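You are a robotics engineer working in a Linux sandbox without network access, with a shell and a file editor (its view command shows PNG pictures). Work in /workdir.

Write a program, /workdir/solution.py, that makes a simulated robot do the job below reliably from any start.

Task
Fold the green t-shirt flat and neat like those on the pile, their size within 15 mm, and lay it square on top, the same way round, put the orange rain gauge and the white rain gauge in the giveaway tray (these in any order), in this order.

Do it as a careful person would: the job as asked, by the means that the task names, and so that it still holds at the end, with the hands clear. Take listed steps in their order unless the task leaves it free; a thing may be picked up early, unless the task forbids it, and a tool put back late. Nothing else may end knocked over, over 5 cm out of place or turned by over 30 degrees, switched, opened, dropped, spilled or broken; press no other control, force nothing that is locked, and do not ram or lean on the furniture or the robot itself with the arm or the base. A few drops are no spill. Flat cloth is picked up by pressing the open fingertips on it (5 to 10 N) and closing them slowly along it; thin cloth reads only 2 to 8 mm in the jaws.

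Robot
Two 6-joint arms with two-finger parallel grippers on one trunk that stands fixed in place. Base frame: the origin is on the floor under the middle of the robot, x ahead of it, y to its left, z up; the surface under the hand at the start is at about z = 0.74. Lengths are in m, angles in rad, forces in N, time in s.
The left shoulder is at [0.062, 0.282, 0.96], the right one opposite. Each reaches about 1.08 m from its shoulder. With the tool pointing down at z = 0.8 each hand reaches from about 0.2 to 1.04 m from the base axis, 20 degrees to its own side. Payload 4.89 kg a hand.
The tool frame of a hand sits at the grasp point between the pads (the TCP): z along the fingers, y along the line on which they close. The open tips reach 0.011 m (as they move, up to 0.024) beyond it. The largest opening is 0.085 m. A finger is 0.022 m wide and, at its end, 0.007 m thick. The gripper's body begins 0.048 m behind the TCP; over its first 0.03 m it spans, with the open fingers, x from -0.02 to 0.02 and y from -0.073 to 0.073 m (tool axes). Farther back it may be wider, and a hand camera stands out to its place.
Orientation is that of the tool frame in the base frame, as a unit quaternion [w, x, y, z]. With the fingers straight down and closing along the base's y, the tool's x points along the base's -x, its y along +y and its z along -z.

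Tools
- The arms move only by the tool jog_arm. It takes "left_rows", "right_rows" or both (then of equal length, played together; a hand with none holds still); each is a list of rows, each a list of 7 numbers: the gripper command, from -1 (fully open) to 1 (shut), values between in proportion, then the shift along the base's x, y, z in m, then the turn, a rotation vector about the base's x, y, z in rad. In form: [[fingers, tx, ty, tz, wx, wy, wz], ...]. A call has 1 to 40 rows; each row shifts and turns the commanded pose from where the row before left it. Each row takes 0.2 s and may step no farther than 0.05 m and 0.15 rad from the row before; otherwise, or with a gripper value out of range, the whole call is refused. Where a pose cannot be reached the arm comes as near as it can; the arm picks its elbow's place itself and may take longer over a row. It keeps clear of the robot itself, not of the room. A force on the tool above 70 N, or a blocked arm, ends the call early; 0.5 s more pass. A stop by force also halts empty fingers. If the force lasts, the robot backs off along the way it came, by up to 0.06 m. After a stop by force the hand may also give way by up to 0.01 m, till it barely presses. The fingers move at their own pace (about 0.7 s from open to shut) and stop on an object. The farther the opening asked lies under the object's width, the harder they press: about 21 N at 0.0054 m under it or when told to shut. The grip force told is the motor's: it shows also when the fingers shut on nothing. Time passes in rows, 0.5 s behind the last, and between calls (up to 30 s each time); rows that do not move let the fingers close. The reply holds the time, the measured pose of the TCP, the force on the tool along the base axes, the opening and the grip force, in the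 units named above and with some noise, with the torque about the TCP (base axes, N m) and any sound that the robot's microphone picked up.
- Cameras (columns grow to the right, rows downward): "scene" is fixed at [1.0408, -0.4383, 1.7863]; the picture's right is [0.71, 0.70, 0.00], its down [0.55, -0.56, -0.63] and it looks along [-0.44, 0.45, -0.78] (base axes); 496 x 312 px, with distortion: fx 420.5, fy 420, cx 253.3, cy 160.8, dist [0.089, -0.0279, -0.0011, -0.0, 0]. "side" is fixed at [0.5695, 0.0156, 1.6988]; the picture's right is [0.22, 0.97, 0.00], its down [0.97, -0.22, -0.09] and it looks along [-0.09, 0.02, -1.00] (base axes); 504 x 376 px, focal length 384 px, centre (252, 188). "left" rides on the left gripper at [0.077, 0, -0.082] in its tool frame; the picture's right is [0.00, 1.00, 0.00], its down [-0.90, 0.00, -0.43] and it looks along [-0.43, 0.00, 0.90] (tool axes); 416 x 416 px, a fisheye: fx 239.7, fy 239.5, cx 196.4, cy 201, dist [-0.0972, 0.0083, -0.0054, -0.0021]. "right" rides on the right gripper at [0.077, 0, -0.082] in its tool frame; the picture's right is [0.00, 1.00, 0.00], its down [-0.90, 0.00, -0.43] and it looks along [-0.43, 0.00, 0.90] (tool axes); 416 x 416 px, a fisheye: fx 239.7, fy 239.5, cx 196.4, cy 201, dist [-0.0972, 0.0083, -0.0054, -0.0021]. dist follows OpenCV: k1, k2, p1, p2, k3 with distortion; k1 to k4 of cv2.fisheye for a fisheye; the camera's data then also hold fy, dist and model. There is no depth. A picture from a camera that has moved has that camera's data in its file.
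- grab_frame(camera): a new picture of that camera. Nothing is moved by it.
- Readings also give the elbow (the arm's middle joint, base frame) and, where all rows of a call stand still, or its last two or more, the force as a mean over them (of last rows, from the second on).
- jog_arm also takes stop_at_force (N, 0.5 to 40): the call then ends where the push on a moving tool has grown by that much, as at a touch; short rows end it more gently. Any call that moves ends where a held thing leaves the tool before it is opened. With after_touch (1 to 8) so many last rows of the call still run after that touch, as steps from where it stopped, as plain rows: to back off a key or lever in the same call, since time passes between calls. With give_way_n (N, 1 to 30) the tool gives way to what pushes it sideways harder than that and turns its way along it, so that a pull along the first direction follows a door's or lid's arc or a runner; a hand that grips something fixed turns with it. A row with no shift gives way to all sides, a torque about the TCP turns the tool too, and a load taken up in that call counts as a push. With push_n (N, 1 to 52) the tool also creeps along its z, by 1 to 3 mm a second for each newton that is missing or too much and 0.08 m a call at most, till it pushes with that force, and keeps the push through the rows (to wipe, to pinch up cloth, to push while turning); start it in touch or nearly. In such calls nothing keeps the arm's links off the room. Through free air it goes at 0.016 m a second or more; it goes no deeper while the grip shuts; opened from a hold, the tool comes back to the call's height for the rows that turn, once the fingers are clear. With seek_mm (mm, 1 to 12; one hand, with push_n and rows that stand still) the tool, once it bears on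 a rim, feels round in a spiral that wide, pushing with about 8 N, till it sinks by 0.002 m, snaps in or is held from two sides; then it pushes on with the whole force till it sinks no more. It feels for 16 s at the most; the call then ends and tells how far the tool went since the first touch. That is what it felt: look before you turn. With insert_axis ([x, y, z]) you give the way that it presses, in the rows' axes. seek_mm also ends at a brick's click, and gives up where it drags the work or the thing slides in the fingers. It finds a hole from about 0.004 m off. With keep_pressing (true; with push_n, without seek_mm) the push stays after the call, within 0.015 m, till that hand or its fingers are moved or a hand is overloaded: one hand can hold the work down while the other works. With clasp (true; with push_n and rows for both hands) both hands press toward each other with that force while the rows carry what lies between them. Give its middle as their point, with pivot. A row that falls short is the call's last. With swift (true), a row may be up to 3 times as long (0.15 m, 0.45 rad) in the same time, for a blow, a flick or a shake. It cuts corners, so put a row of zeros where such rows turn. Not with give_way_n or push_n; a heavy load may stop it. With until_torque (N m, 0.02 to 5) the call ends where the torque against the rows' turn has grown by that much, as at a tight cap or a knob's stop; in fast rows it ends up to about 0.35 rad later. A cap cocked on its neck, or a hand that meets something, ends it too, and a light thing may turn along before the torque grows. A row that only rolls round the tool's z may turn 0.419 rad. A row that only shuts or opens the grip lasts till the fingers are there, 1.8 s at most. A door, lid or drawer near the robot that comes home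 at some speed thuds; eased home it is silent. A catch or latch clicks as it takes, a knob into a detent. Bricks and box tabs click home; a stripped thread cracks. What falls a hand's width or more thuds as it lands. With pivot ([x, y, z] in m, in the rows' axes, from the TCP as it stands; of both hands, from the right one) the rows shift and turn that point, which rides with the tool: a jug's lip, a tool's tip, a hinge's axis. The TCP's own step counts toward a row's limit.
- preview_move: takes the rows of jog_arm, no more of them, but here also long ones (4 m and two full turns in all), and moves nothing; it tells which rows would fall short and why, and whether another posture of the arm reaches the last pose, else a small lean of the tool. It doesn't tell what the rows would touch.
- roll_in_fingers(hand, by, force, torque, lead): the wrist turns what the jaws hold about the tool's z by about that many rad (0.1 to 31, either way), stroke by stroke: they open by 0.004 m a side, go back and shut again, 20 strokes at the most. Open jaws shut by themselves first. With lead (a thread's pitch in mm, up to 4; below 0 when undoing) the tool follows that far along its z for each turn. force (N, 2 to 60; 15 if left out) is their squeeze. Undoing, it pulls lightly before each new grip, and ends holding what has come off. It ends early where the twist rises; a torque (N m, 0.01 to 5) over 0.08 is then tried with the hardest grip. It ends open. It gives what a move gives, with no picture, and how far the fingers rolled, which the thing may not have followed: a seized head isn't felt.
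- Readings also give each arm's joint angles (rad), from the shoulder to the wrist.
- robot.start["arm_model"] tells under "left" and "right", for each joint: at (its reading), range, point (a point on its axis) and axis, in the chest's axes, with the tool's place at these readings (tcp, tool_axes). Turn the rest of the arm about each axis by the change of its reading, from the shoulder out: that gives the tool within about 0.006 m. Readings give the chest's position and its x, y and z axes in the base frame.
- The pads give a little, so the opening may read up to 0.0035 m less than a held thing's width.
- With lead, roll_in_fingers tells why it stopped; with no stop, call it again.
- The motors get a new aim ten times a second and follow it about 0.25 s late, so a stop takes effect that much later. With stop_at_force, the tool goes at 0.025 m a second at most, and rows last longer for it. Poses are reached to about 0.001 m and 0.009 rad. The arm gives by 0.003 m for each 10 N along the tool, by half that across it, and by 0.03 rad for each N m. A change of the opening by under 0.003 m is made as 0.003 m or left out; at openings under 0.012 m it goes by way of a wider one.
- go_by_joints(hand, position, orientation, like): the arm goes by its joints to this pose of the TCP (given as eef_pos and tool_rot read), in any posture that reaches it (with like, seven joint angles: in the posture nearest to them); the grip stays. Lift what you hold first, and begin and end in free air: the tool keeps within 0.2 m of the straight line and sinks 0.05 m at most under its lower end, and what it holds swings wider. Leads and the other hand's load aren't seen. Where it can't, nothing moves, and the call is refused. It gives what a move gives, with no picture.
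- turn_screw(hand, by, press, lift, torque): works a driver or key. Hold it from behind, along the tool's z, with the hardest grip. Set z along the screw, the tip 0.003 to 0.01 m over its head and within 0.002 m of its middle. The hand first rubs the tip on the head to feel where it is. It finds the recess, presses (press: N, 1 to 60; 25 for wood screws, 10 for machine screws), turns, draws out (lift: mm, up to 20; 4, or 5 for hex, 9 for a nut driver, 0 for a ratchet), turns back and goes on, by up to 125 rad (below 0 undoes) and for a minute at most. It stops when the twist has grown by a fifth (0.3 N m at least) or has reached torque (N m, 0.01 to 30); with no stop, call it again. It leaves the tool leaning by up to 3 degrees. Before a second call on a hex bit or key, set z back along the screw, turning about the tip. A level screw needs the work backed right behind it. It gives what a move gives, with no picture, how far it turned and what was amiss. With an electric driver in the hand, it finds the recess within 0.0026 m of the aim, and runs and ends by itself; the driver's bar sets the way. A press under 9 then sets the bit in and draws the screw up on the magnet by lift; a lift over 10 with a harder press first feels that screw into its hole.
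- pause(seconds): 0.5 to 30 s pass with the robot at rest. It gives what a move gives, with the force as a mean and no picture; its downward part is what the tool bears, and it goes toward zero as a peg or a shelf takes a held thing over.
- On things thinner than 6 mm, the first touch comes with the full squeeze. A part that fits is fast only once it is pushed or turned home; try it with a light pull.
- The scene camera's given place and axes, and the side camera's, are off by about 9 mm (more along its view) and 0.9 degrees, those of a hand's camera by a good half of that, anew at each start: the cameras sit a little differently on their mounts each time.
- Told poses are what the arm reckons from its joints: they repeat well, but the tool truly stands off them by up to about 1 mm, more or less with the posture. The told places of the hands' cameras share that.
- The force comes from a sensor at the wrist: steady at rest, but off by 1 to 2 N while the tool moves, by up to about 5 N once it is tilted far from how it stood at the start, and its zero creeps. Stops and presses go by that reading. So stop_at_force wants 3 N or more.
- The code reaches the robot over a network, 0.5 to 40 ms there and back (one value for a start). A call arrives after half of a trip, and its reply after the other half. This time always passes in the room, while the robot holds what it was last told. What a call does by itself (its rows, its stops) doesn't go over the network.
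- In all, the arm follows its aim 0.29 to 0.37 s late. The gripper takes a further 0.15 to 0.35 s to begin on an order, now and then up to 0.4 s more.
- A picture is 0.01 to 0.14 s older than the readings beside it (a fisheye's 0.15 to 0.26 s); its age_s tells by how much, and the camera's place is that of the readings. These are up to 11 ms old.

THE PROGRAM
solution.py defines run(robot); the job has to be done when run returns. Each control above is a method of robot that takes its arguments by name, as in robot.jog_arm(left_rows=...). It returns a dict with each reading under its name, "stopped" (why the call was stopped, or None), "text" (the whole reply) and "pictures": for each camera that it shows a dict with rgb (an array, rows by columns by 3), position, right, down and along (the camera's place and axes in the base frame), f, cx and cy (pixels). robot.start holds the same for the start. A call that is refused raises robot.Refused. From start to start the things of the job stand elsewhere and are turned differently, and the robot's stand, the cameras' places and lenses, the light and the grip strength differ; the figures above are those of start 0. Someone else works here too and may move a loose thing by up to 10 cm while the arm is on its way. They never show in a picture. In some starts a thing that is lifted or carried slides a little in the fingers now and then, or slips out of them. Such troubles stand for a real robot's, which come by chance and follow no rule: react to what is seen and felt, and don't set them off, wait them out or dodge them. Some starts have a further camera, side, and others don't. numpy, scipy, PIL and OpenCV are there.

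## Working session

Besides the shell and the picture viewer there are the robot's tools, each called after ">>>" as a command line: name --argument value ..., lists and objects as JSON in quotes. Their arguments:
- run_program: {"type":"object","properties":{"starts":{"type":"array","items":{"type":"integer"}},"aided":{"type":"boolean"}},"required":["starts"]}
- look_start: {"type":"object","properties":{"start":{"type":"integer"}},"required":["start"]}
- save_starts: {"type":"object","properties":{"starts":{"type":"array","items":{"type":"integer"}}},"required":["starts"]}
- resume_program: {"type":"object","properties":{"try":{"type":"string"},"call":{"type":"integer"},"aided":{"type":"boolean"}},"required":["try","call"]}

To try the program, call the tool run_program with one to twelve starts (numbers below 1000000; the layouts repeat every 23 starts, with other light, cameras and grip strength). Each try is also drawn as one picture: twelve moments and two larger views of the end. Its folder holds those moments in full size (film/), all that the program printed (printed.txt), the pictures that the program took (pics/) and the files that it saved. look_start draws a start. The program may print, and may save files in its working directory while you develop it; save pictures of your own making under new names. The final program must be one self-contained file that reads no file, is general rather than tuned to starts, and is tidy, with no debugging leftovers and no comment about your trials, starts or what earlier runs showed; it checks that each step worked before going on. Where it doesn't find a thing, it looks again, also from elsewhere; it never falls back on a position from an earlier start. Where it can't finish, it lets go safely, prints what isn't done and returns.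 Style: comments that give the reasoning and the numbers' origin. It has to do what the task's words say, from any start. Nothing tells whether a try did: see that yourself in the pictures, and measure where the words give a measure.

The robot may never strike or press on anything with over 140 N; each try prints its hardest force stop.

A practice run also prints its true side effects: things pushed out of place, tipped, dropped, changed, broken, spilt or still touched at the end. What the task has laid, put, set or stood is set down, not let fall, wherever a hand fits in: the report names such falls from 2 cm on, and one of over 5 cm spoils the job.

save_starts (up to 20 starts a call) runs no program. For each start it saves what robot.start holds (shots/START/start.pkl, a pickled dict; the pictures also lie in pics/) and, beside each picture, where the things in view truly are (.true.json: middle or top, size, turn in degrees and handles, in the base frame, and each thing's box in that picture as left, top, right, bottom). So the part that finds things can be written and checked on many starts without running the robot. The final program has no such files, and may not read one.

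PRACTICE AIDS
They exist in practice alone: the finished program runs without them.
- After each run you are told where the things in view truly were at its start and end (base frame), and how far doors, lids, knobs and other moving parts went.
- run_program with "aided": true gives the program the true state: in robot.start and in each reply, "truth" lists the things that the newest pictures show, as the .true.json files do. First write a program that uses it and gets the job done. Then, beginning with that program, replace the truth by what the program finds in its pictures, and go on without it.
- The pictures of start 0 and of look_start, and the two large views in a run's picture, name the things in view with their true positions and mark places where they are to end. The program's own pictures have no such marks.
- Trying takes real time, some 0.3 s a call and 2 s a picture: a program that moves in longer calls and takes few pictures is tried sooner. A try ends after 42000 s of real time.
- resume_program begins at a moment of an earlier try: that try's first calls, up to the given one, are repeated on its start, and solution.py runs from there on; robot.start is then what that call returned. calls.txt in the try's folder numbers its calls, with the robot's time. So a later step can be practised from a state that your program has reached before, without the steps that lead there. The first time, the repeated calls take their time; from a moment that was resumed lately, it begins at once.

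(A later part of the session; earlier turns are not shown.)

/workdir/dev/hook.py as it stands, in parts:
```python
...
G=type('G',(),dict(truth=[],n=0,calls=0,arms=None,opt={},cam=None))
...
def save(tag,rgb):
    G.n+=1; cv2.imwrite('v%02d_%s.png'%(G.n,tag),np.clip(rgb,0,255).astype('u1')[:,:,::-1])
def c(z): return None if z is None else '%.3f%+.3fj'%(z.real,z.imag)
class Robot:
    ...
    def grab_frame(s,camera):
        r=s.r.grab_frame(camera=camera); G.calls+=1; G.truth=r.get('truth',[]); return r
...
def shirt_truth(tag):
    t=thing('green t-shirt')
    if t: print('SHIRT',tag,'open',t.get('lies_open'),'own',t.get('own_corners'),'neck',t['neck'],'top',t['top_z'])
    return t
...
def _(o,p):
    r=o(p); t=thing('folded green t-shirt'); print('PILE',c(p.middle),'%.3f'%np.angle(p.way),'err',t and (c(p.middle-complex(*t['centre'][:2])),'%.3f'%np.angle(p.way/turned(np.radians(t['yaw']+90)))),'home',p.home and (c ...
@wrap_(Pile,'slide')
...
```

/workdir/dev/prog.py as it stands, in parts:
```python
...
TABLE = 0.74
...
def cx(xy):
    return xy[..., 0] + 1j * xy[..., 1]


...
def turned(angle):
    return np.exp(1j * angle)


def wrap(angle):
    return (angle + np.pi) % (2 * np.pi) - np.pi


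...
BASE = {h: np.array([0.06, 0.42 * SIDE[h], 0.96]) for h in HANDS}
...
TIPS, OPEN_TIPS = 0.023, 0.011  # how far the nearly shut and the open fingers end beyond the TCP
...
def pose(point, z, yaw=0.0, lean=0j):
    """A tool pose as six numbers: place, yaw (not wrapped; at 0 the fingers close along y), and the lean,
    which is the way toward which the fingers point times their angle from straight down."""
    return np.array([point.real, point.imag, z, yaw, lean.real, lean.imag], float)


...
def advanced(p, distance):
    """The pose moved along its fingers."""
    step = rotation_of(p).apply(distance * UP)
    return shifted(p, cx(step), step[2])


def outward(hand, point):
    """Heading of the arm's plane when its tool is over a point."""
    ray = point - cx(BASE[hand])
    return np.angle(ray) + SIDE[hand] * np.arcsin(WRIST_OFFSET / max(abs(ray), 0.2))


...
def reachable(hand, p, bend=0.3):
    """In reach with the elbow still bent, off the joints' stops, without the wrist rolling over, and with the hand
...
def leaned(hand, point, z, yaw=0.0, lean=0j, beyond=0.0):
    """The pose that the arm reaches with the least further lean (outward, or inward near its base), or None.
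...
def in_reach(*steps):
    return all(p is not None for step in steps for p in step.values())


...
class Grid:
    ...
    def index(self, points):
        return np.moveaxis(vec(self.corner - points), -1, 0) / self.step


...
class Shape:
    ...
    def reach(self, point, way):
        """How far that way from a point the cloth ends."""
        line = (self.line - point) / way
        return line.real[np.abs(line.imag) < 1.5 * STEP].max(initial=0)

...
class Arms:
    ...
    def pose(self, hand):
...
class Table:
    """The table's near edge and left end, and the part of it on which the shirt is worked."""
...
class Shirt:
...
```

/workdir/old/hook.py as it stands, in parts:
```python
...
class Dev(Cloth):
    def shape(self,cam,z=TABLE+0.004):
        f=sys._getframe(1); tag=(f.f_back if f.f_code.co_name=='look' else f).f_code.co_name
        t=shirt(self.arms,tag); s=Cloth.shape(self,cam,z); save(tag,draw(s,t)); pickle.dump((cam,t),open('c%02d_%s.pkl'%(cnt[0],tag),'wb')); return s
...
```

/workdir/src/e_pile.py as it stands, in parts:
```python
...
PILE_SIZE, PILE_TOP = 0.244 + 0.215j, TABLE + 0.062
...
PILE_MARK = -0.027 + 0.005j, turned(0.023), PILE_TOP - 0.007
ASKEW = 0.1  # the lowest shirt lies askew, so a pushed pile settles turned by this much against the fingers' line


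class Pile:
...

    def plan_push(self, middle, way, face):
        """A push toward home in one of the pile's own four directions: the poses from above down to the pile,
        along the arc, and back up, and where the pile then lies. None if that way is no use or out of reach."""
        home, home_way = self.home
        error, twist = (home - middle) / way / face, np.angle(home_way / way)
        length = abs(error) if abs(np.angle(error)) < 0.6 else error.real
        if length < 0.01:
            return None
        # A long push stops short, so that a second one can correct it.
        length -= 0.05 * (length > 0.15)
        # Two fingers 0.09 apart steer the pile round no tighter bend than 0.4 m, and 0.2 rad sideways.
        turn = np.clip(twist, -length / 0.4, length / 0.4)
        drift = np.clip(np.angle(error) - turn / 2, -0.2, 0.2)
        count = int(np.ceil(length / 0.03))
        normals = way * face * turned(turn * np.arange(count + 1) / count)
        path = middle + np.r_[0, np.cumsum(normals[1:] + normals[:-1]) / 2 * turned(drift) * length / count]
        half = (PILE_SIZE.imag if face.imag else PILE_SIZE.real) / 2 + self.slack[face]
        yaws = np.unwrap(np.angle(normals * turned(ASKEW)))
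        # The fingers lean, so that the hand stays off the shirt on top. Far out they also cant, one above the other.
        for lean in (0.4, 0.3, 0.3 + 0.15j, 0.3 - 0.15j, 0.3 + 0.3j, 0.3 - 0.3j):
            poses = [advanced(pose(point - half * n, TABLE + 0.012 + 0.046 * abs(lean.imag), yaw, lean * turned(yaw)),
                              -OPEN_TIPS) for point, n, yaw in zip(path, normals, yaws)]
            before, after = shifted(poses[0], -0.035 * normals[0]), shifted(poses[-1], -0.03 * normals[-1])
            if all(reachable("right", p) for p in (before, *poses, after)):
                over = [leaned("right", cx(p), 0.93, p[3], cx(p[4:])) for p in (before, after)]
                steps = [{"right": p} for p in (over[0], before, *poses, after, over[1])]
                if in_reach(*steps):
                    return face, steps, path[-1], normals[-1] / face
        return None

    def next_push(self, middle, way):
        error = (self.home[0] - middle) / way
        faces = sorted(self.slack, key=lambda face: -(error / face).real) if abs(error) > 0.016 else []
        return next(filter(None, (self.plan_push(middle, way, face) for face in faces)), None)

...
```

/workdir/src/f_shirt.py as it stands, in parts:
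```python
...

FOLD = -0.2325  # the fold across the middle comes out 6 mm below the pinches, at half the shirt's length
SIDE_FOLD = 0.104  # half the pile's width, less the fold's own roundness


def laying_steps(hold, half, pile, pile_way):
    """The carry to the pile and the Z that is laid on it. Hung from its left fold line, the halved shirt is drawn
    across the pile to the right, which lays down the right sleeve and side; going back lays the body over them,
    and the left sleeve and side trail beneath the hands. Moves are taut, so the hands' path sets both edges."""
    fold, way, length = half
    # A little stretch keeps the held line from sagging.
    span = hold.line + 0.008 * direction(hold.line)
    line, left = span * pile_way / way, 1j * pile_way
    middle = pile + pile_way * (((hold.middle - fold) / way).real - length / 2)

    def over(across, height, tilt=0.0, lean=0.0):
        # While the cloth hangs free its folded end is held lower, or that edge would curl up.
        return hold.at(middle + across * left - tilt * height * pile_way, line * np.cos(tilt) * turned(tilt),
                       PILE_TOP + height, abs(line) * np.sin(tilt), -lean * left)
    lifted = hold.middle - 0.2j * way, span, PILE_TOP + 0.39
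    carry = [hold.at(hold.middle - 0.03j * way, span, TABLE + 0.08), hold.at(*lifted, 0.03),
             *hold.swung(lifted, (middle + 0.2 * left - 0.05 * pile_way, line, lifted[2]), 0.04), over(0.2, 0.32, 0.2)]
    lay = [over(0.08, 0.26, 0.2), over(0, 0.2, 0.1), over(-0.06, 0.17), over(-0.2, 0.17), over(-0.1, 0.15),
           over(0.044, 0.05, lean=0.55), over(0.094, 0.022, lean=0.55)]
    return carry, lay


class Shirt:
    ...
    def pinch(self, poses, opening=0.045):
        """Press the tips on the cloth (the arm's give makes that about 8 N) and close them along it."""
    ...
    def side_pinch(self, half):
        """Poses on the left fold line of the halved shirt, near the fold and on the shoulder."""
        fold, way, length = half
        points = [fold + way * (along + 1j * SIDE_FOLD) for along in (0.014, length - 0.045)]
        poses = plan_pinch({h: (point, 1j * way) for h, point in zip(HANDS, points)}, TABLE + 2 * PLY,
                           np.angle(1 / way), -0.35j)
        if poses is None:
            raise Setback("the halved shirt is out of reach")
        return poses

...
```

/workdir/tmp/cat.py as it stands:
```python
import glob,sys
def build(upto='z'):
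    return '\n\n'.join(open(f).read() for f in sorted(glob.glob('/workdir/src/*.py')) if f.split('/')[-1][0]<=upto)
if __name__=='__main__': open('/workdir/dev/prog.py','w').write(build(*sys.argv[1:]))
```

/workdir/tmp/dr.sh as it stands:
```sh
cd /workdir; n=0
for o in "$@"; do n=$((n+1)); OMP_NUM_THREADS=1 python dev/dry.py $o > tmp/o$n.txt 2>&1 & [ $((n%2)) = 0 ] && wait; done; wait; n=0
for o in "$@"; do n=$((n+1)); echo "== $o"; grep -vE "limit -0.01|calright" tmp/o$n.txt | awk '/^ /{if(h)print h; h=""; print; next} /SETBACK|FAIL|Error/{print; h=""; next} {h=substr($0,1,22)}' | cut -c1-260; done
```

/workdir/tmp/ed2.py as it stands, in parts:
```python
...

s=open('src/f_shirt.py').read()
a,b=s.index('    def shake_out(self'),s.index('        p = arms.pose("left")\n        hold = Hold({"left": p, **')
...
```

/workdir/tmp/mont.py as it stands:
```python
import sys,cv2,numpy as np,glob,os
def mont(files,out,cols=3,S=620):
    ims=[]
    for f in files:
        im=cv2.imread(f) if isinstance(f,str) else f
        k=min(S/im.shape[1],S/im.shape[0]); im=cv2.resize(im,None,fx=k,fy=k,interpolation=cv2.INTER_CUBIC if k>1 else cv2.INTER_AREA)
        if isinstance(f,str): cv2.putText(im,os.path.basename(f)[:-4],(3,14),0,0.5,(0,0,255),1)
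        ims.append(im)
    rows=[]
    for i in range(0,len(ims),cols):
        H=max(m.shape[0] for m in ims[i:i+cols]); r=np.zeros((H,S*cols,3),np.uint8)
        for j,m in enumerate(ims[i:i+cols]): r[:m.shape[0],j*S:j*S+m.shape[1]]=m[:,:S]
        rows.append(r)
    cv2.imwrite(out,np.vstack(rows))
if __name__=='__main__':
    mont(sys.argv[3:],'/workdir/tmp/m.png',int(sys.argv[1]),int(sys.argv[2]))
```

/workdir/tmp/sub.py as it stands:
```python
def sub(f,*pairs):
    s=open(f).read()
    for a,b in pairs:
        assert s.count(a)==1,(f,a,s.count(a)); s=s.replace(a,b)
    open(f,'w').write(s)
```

View /workdir/tmp/m.png

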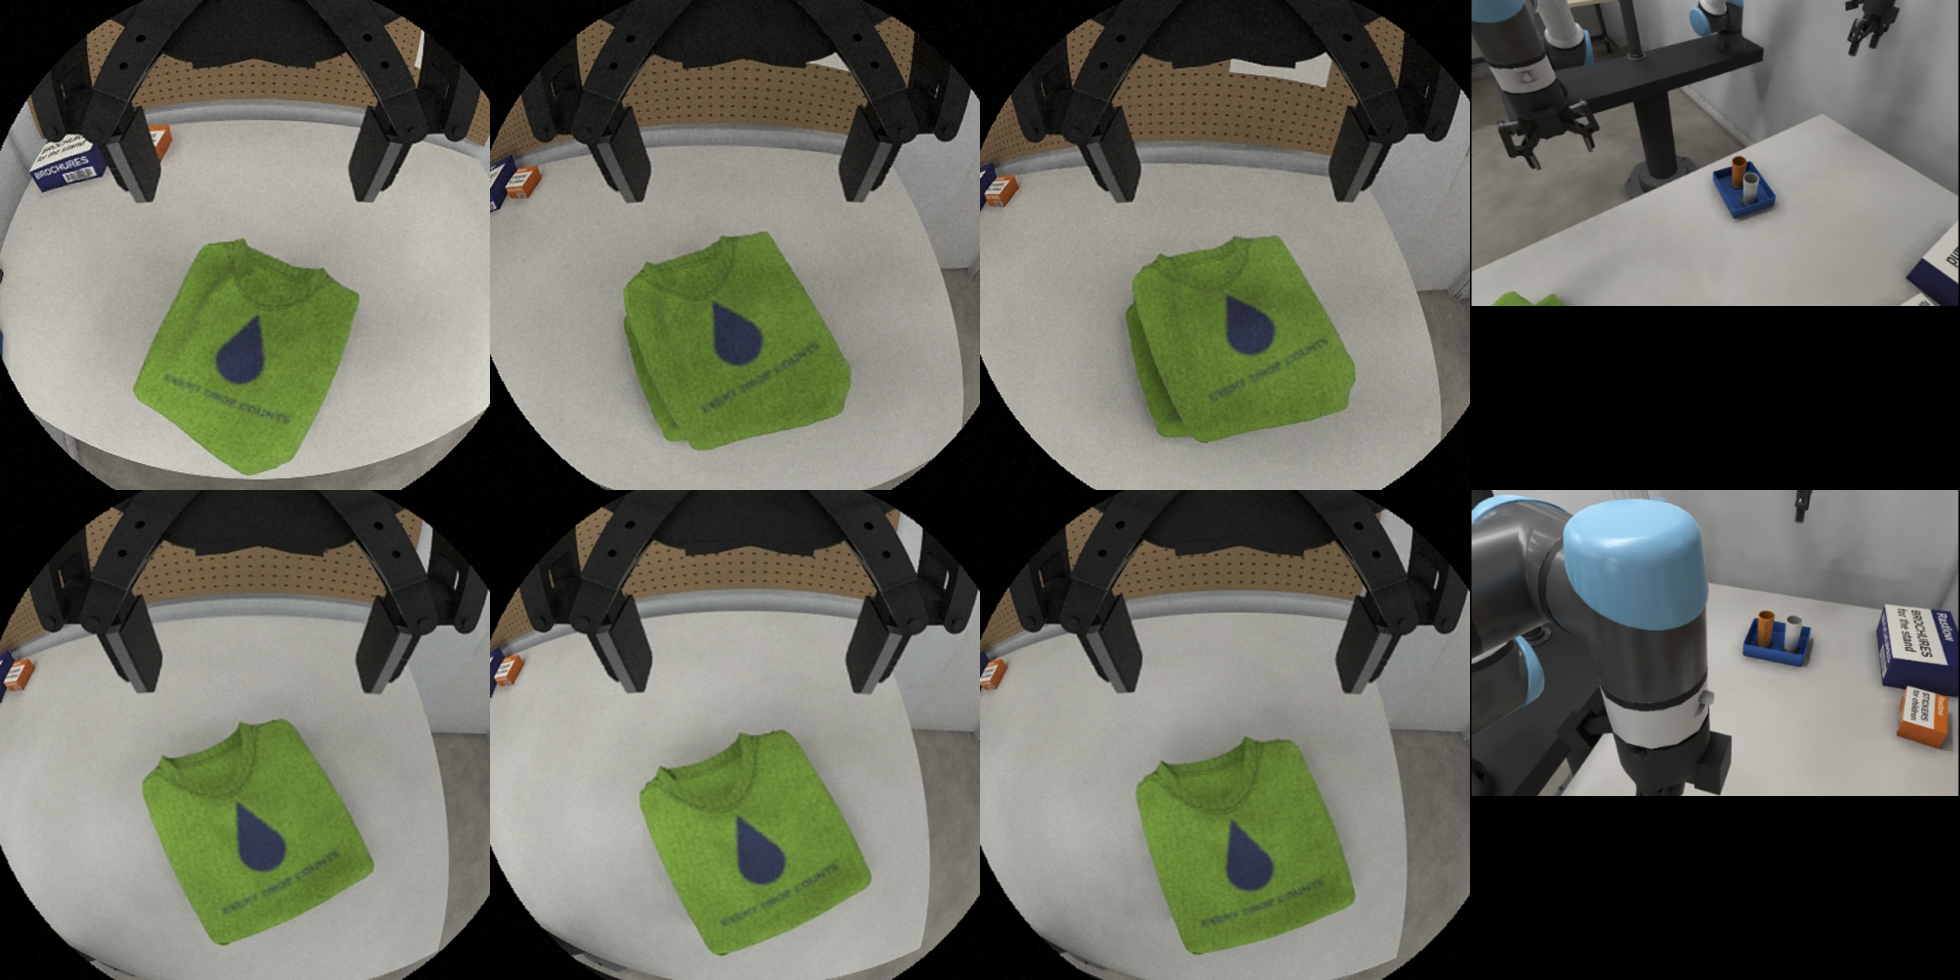

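```bash
cd /workdir && cat > tmp/s1.py <<'E'
import sys; sys.path.insert(0,'tmp')
from sub import sub
E='src/e_pile.py'; F='src/f_shirt.py'
s=open(E).read()
a,b=s.index('    def plan_push('),s.index('    def next_push(')
s=s[:a]+'''    def plan_push(self, middle, way, face):
        """A push toward home in one of the pile's own four directions: the poses from above down to the pile,
        along the arc, and back up, and where the pile then lies. None if that way is no use or out of reach."""
        home, home_way = self.home
        if abs(home - middle) > 0.2:
            # A long push aims short and to the near side, from where it can always be corrected.
            home -= home_way * (0.04 * face + 0.025)
        error, twist = (home - middle) / way / face, np.angle(home_way / way)
        length = abs(error) if abs(np.angle(error)) < 0.6 else min(error.real, (error / turned(twist)).real)
        if length < 0.01:
            return None
        # Two fingers 0.09 apart steer the pile round no tighter bend than 0.4 m, and 0.2 rad sideways.
        turn = np.clip(twist, -length / 0.4, length / 0.4)
        drift = np.clip(np.angle(error) - turn / 2, -0.2, 0.2)
        count = int(np.ceil(length / 0.03))
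        normals = way * face * turned(turn * np.arange(count + 1) / count)
        path = middle + np.r_[0, np.cumsum(normals[1:] + normals[:-1]) / 2 * turned(drift) * length / count]
        contacts = path - normals * ((PILE_SIZE.imag if face.imag else PILE_SIZE.real) / 2 + self.slack[face])
        poses = [push_pose(contacts[0] - 0.028 * normals[0], normals[0]), *map(push_pose, contacts, normals),
                 push_pose(contacts[-1] - 0.028 * normals[-1], normals[-1])]
        if any(p is None for p in poses):
            return None
        over = [leaned("right", cx(p), 0.93, p[3], cx(p[4:])) for p in (poses[0], poses[-1])]
        steps = [{"right": p} for p in (over[0], *poses, over[1])]
        return (face, steps, path[-1], normals[-1] / face) if in_reach(*steps) else None

'''+s[b:]
s=s.replace('''# the lowest shirt lies askew, so a pushed pile settles turned by this much against the fingers' line
''','''# the shirts' sides slant, so a pushed pile settles turned by this much against the fingers' line


def push_pose(point, way):
    """Both open fingertips against the pile's lowest shirt, so that the others ride on it; None if out of reach.
    The fingers lean, which keeps the hand off the upper shirts. Far out they also cant and move along the side."""
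    yaw = outward("right", point) + wrap(np.angle(way) + ASKEW - outward("right", point))
    out = 1j * np.sign(((point - cx(BASE["right"])) / way).imag)
    for need in np.linspace(0, 1, 11):
        lean = 0.5 - 0.2 * min(2 * need, 1) + 0.09 * need ** 2 * out
        height = 0.003 + 0.011 * lean.real + 0.046 * abs(lean.imag)
        p = advanced(pose(point - 0.025 * need ** 2 * out * way, TABLE + height, yaw, lean * turned(yaw)), -OPEN_TIPS)
        if reachable("right", p, 0.2):
            return p
    return None
''')
open(E,'w').write(s)
sub(F,('FOLD = -0.2325  # the fold across the middle comes out 6 mm','FOLD = -0.234  # the fold across the middle comes out 5 mm'),
("SIDE_FOLD = 0.104  # half the pile's width, less the fold's own roundness\n",""),
('''        points = [fold + way * (along + 1j * SIDE_FOLD) for along in (0.014, length - 0.045)]
''','''        # That line is half the pile's width from the middle; the loose shoulder gives 6 mm more into the pinch.
        points = [fold + way * (along + 0.5j * PILE_SIZE.imag) for along in (0.014 + 0.002j, length - 0.045 + 0.008j)]
'''),
('over(-0.2, 0.17), over(-0.1, 0.15),\n           over(0.044, 0.05, lean=0.55), over(0.094, 0.022, lean=0.55)','over(-0.207, 0.185), over(-0.1, 0.15),\n           over(0.046, 0.05, lean=0.55), over(0.096, 0.022, lean=0.55)'))
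sub('dev/hook.py',("""'home',p.home and (c(p.home[0]),'%.3f'%np.angle(p.home[1]))); return r""","""'home',p.home and (c(p.home[0]),'%.3f'%np.angle(p.home[1])),'lowest',[(c((complex(*q['centre'][:2])-complex(*t['centre'][:2]))/p.way),q['yaw']-t['yaw']) for q in G.truth if q['name']=='folded green t-shirt' and q.get('centre',[0,0,1])[2]<0.76]); return r"""))
E
python tmp/s1.py && python tmp/cat.py && bash tmp/dr.sh "" "dn=0.006" ; cut -d'|' -f1,2,4,5,6 tmp/o1.txt | grep -v "^ "; sed -n 136,142p runs/024_start65/calls.txt; cat dev/res.py 2>/dev/null | head -5; ls runs/024_start65/pics | head -8
```

```text
== 
10 | 0.2 | OK | t=205 
       gap 0.022 halve:1397>fold_half:1368>release:1198
20 | 0.6 | OK | t=212 
       gap 0.021 halve:1397>fold_half:1368>release:1198
== dn=0.006
10 | 0.2 | OK | t=204 
       gap 0.022 halve:1397>fold_half:1368>release:1198
20 | 0.6 | OK | t=212 
       gap 0.021 halve:1397>fold_half:1368>release:1198
0 | 0.4 | t=211 calls=129 pics=63 cpu=2 | end 0.004 0.00 | pile 0.65 -0.53 0.40 -> 0.64 -0.31 -0.10
1 | 0.3 | t=209 calls=128 pics=62 cpu=4 | end 0.017 -0.00 | pile 0.51 -0.61 -0.07 -> 0.52 -0.33 0.00
2 | 0.55 | t=217 calls=129 pics=63 cpu=2 | end 0.000 0.00 | pile 0.86 -0.69 -0.47 -> 0.85 -0.25 -0.40
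3 | 0.4 | t=214 calls=129 pics=63 cpu=2 | end 0.012 0.00 | pile 0.64 -0.70 0.45 -> 0.62 -0.36 -0.30
4 | 0.4 | t=210 calls=129 pics=63 cpu=2 | end 0.015 -0.00 | pile 0.69 -0.65 -0.33 -> 0.68 -0.35 -0.40
5 | 0.6 | t=219 calls=133 pics=64 cpu=2 | end 0.003 0.00 | pile 0.93 -0.56 -0.05 -> 0.86 -0.22 -0.30
6 | 0.25 | t=211 calls=128 pics=62 cpu=6 | end 0.017 0.00 | pile 0.48 -0.56 -0.12 -> 0.48 -0.34 0.10
7 | 0.3 | t=216 calls=131 pics=62 cpu=2 | end 0.003 0.00 | pile 0.60 -0.58 -0.35 -> 0.62 -0.38 -0.40
8 | 0.2 | t=212 calls=129 pics=63 cpu=5 | end 0.016 0.00 | pile 0.47 -0.72 0.40 -> 0.46 -0.32 0.10
9 | 0.35 | t=210 calls=128 pics=62 cpu=2 | end 0.015 0.00 | pile 0.57 -0.65 0.28 -> 0.57 -0.37 -0.30
10 | 0.2 | t=205 calls=123 pics=60 cpu=2 | end 0.000 -0.07 | pile 0.47 -0.32 0.37 -> 0.46 -0.23 0.10
11 | 0.4 | t=209 calls=128 pics=62 cpu=2 | end 0.015 0.00 | pile 0.68 -0.50 0.37 -> 0.66 -0.30 -0.10
12 | 0.45 | t=220 calls=133 pics=64 cpu=2 | end 0.003 0.00 | pile 0.63 -0.78 0.00 -> 0.63 -0.38 -0.40
13 | 0.4 | t=206 calls=127 pics=61 cpu=1 | end 0.001 0.00 | pile 0.65 -0.49 -0.26 -> 0.64 -0.37 -0.40
14 | 0.25 | t=211 calls=128 pics=62 cpu=4 | end 0.005 -0.00 | pile 0.50 -0.65 0.38 -> 0.52 -0.35 -0.10
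15 | 0.4 | t=205 calls=124 pics=61 cpu=2 | end 0.002 -0.02 | pile 0.68 -0.47 0.49 -> 0.62 -0.29 0.00
16 | 0.25 | t=201 calls=122 pics=59 cpu=2 | end 0.000 0.00 | pile 0.54 -0.50 -0.38 -> 0.58 -0.38 -0.30
17 | 0.25 | t=219 calls=133 pics=64 cpu=2 | end 0.003 0.00 | pile 0.57 -0.77 -0.19 -> 0.60 -0.39 -0.40
18 | 0.25 | t=208 calls=125 pics=59 cpu=3 | end 0.006 0.00 | pile 0.44 -0.55 0.14 -> 0.46 -0.33 0.10
19 | 0.65 | t=215 calls=129 pics=63 cpu=2 | end 0.013 0.00 | pile 0.93 -0.69 0.33 -> 0.85 -0.25 -0.40
20 | 0.6 | t=212 calls=129 pics=63 cpu=3 | end 0.004 0.00 | pile 0.93 -0.37 -0.12 -> 0.86 -0.21 -0.30
21 | 0.35 | t=219 calls=132 pics=63 cpu=2 | end 0.003 0.00 | pile 0.54 -0.67 0.14 -> 0.53 -0.35 -0.10
22 | 0.55 | t=217 calls=129 pics=63 cpu=2 | end 0.015 -0.00 | pile 0.80 -0.72 -0.33 -> 0.81 -0.28 -0.40
136 189.4 s jog_arm
137 190.8 s jog_arm
138 190.8 s grab_frame
139 192.7 s jog_arm
140 192.7 s grab_frame
141 196.5 s jog_arm
142 201.2 s jog_arm
000_left.json
000_left.png
000_right.json
000_right.png
000_scene.json
000_scene.png
000_side.json
000_side.png
```

```bash
cd /workdir && cat > tmp/s1.py <<'E'
import sys; sys.path.insert(0,'tmp')
from sub import sub
sub('src/e_pile.py',('''            # A long push aims short and to the near side, from where it can always be corrected.
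            home -= home_way * (0.04 * face + 0.025)''','''            # A long push aims short, and far out also too near: only from those sides can it be corrected.
            home -= home_way * (0.04 * face + 0.08 * (home.real - 0.6))'''))
E
python tmp/s1.py && python tmp/cat.py; cat > dev/res.py <<'E'
"""Rebuilds the program's state from an earlier try's log, for resumed experiments."""
import re,glob,pickle
from hook import *
import hook
def state(robot,run,call):
    d='/workdir/runs/'+run; L=open(d+'/log.txt').read(); m=[x for x in re.finditer(r'jog#(\d+)',L) if int(x.group(1))>call]; L=L[:m[0].start()] if m else L
    a=Arms(robot); G.arms=a
    for h,v in re.findall(r'CAL (\w+) \S+ \[(.*)\]',L): a.mount[h]=np.array(v.split(),float)/1000
    t=Table.__new__(Table); t.arms=a; t.near,t.left=map(float,re.findall(r'TABLE (\S+) (\S+)',L)[0]); t.far=t.near+0.55; t.corner=complex(max(t.near,0.29),t.left)
    p=Pile.__new__(Pile); p.arms,p.table,p.mark=a,t,PILE_MARK; p.slack=dict.fromkeys((1,-1,1j,-1j),0.005)
    Ps=[(complex(m),turned(float(w))) for m,w in re.findall(r'PILE (\S+) (\S+)',L)]; p.middle,p.way=Ps[-1]; p.home=Ps[1] if 'SLIDE' in L else None
    sh=Shirt(a,t,p); n=len(re.findall(r'^SHIRT',L,re.M))
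    if n: sh.seen=sh.shape(pickle.load(open(glob.glob(d+'/c%02d_*.pkl'%n)[0],'rb'))[0])
    return a,t,p,sh
def snap(a,tag,cams=('scene','side')):
    for k in cams:
        try: r=a.robot.grab_frame(k)
        except Exception: continue
        save(tag+'_'+k,r['pictures'][k]['rgb'])
    shirt_truth(tag)
E
python - <<'E'
import sys,cv2; sys.path.insert(0,'/workdir/tmp')
from mont import mont
mont([cv2.imread('/workdir/runs/024_start65/pics/000_%s.png'%k) for k in('scene','side')],'/workdir/tmp/m.png',2,500)
E
```

```text
(no output)
```

View /workdir/tmp/m.png

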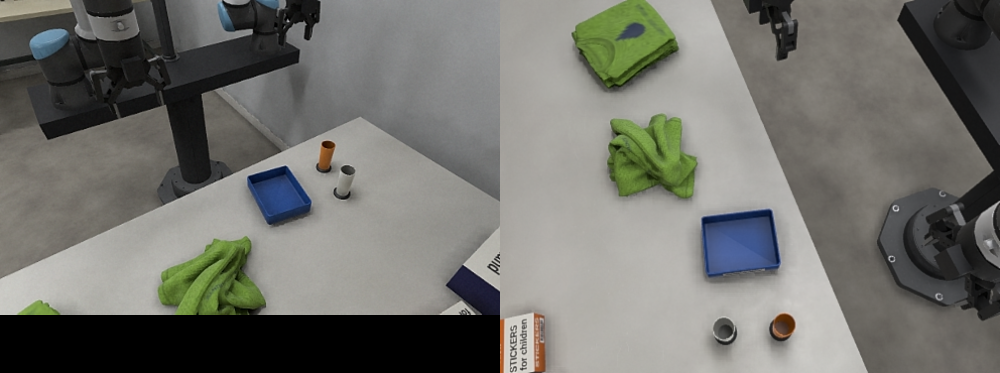

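```bash
cd /workdir && ls && cat solution.py && wc -l src/*.py dev/hook.py dev/res.py
```

```text
dev
old
pics
runs
shots
solution.py
src
start0
tmp
import sys; sys.path.insert(0,'/workdir/dev')
import hook
def run(robot): hook.go(robot,clock=330)
  272 src/a_kinematics.py
  282 src/b_pictures.py
  133 src/c_arms.py
  272 src/d_things.py
  141 src/e_pile.py
  405 src/f_shirt.py
   41 src/g_run.py
  109 dev/hook.py
   20 dev/res.py
 1675 total
```

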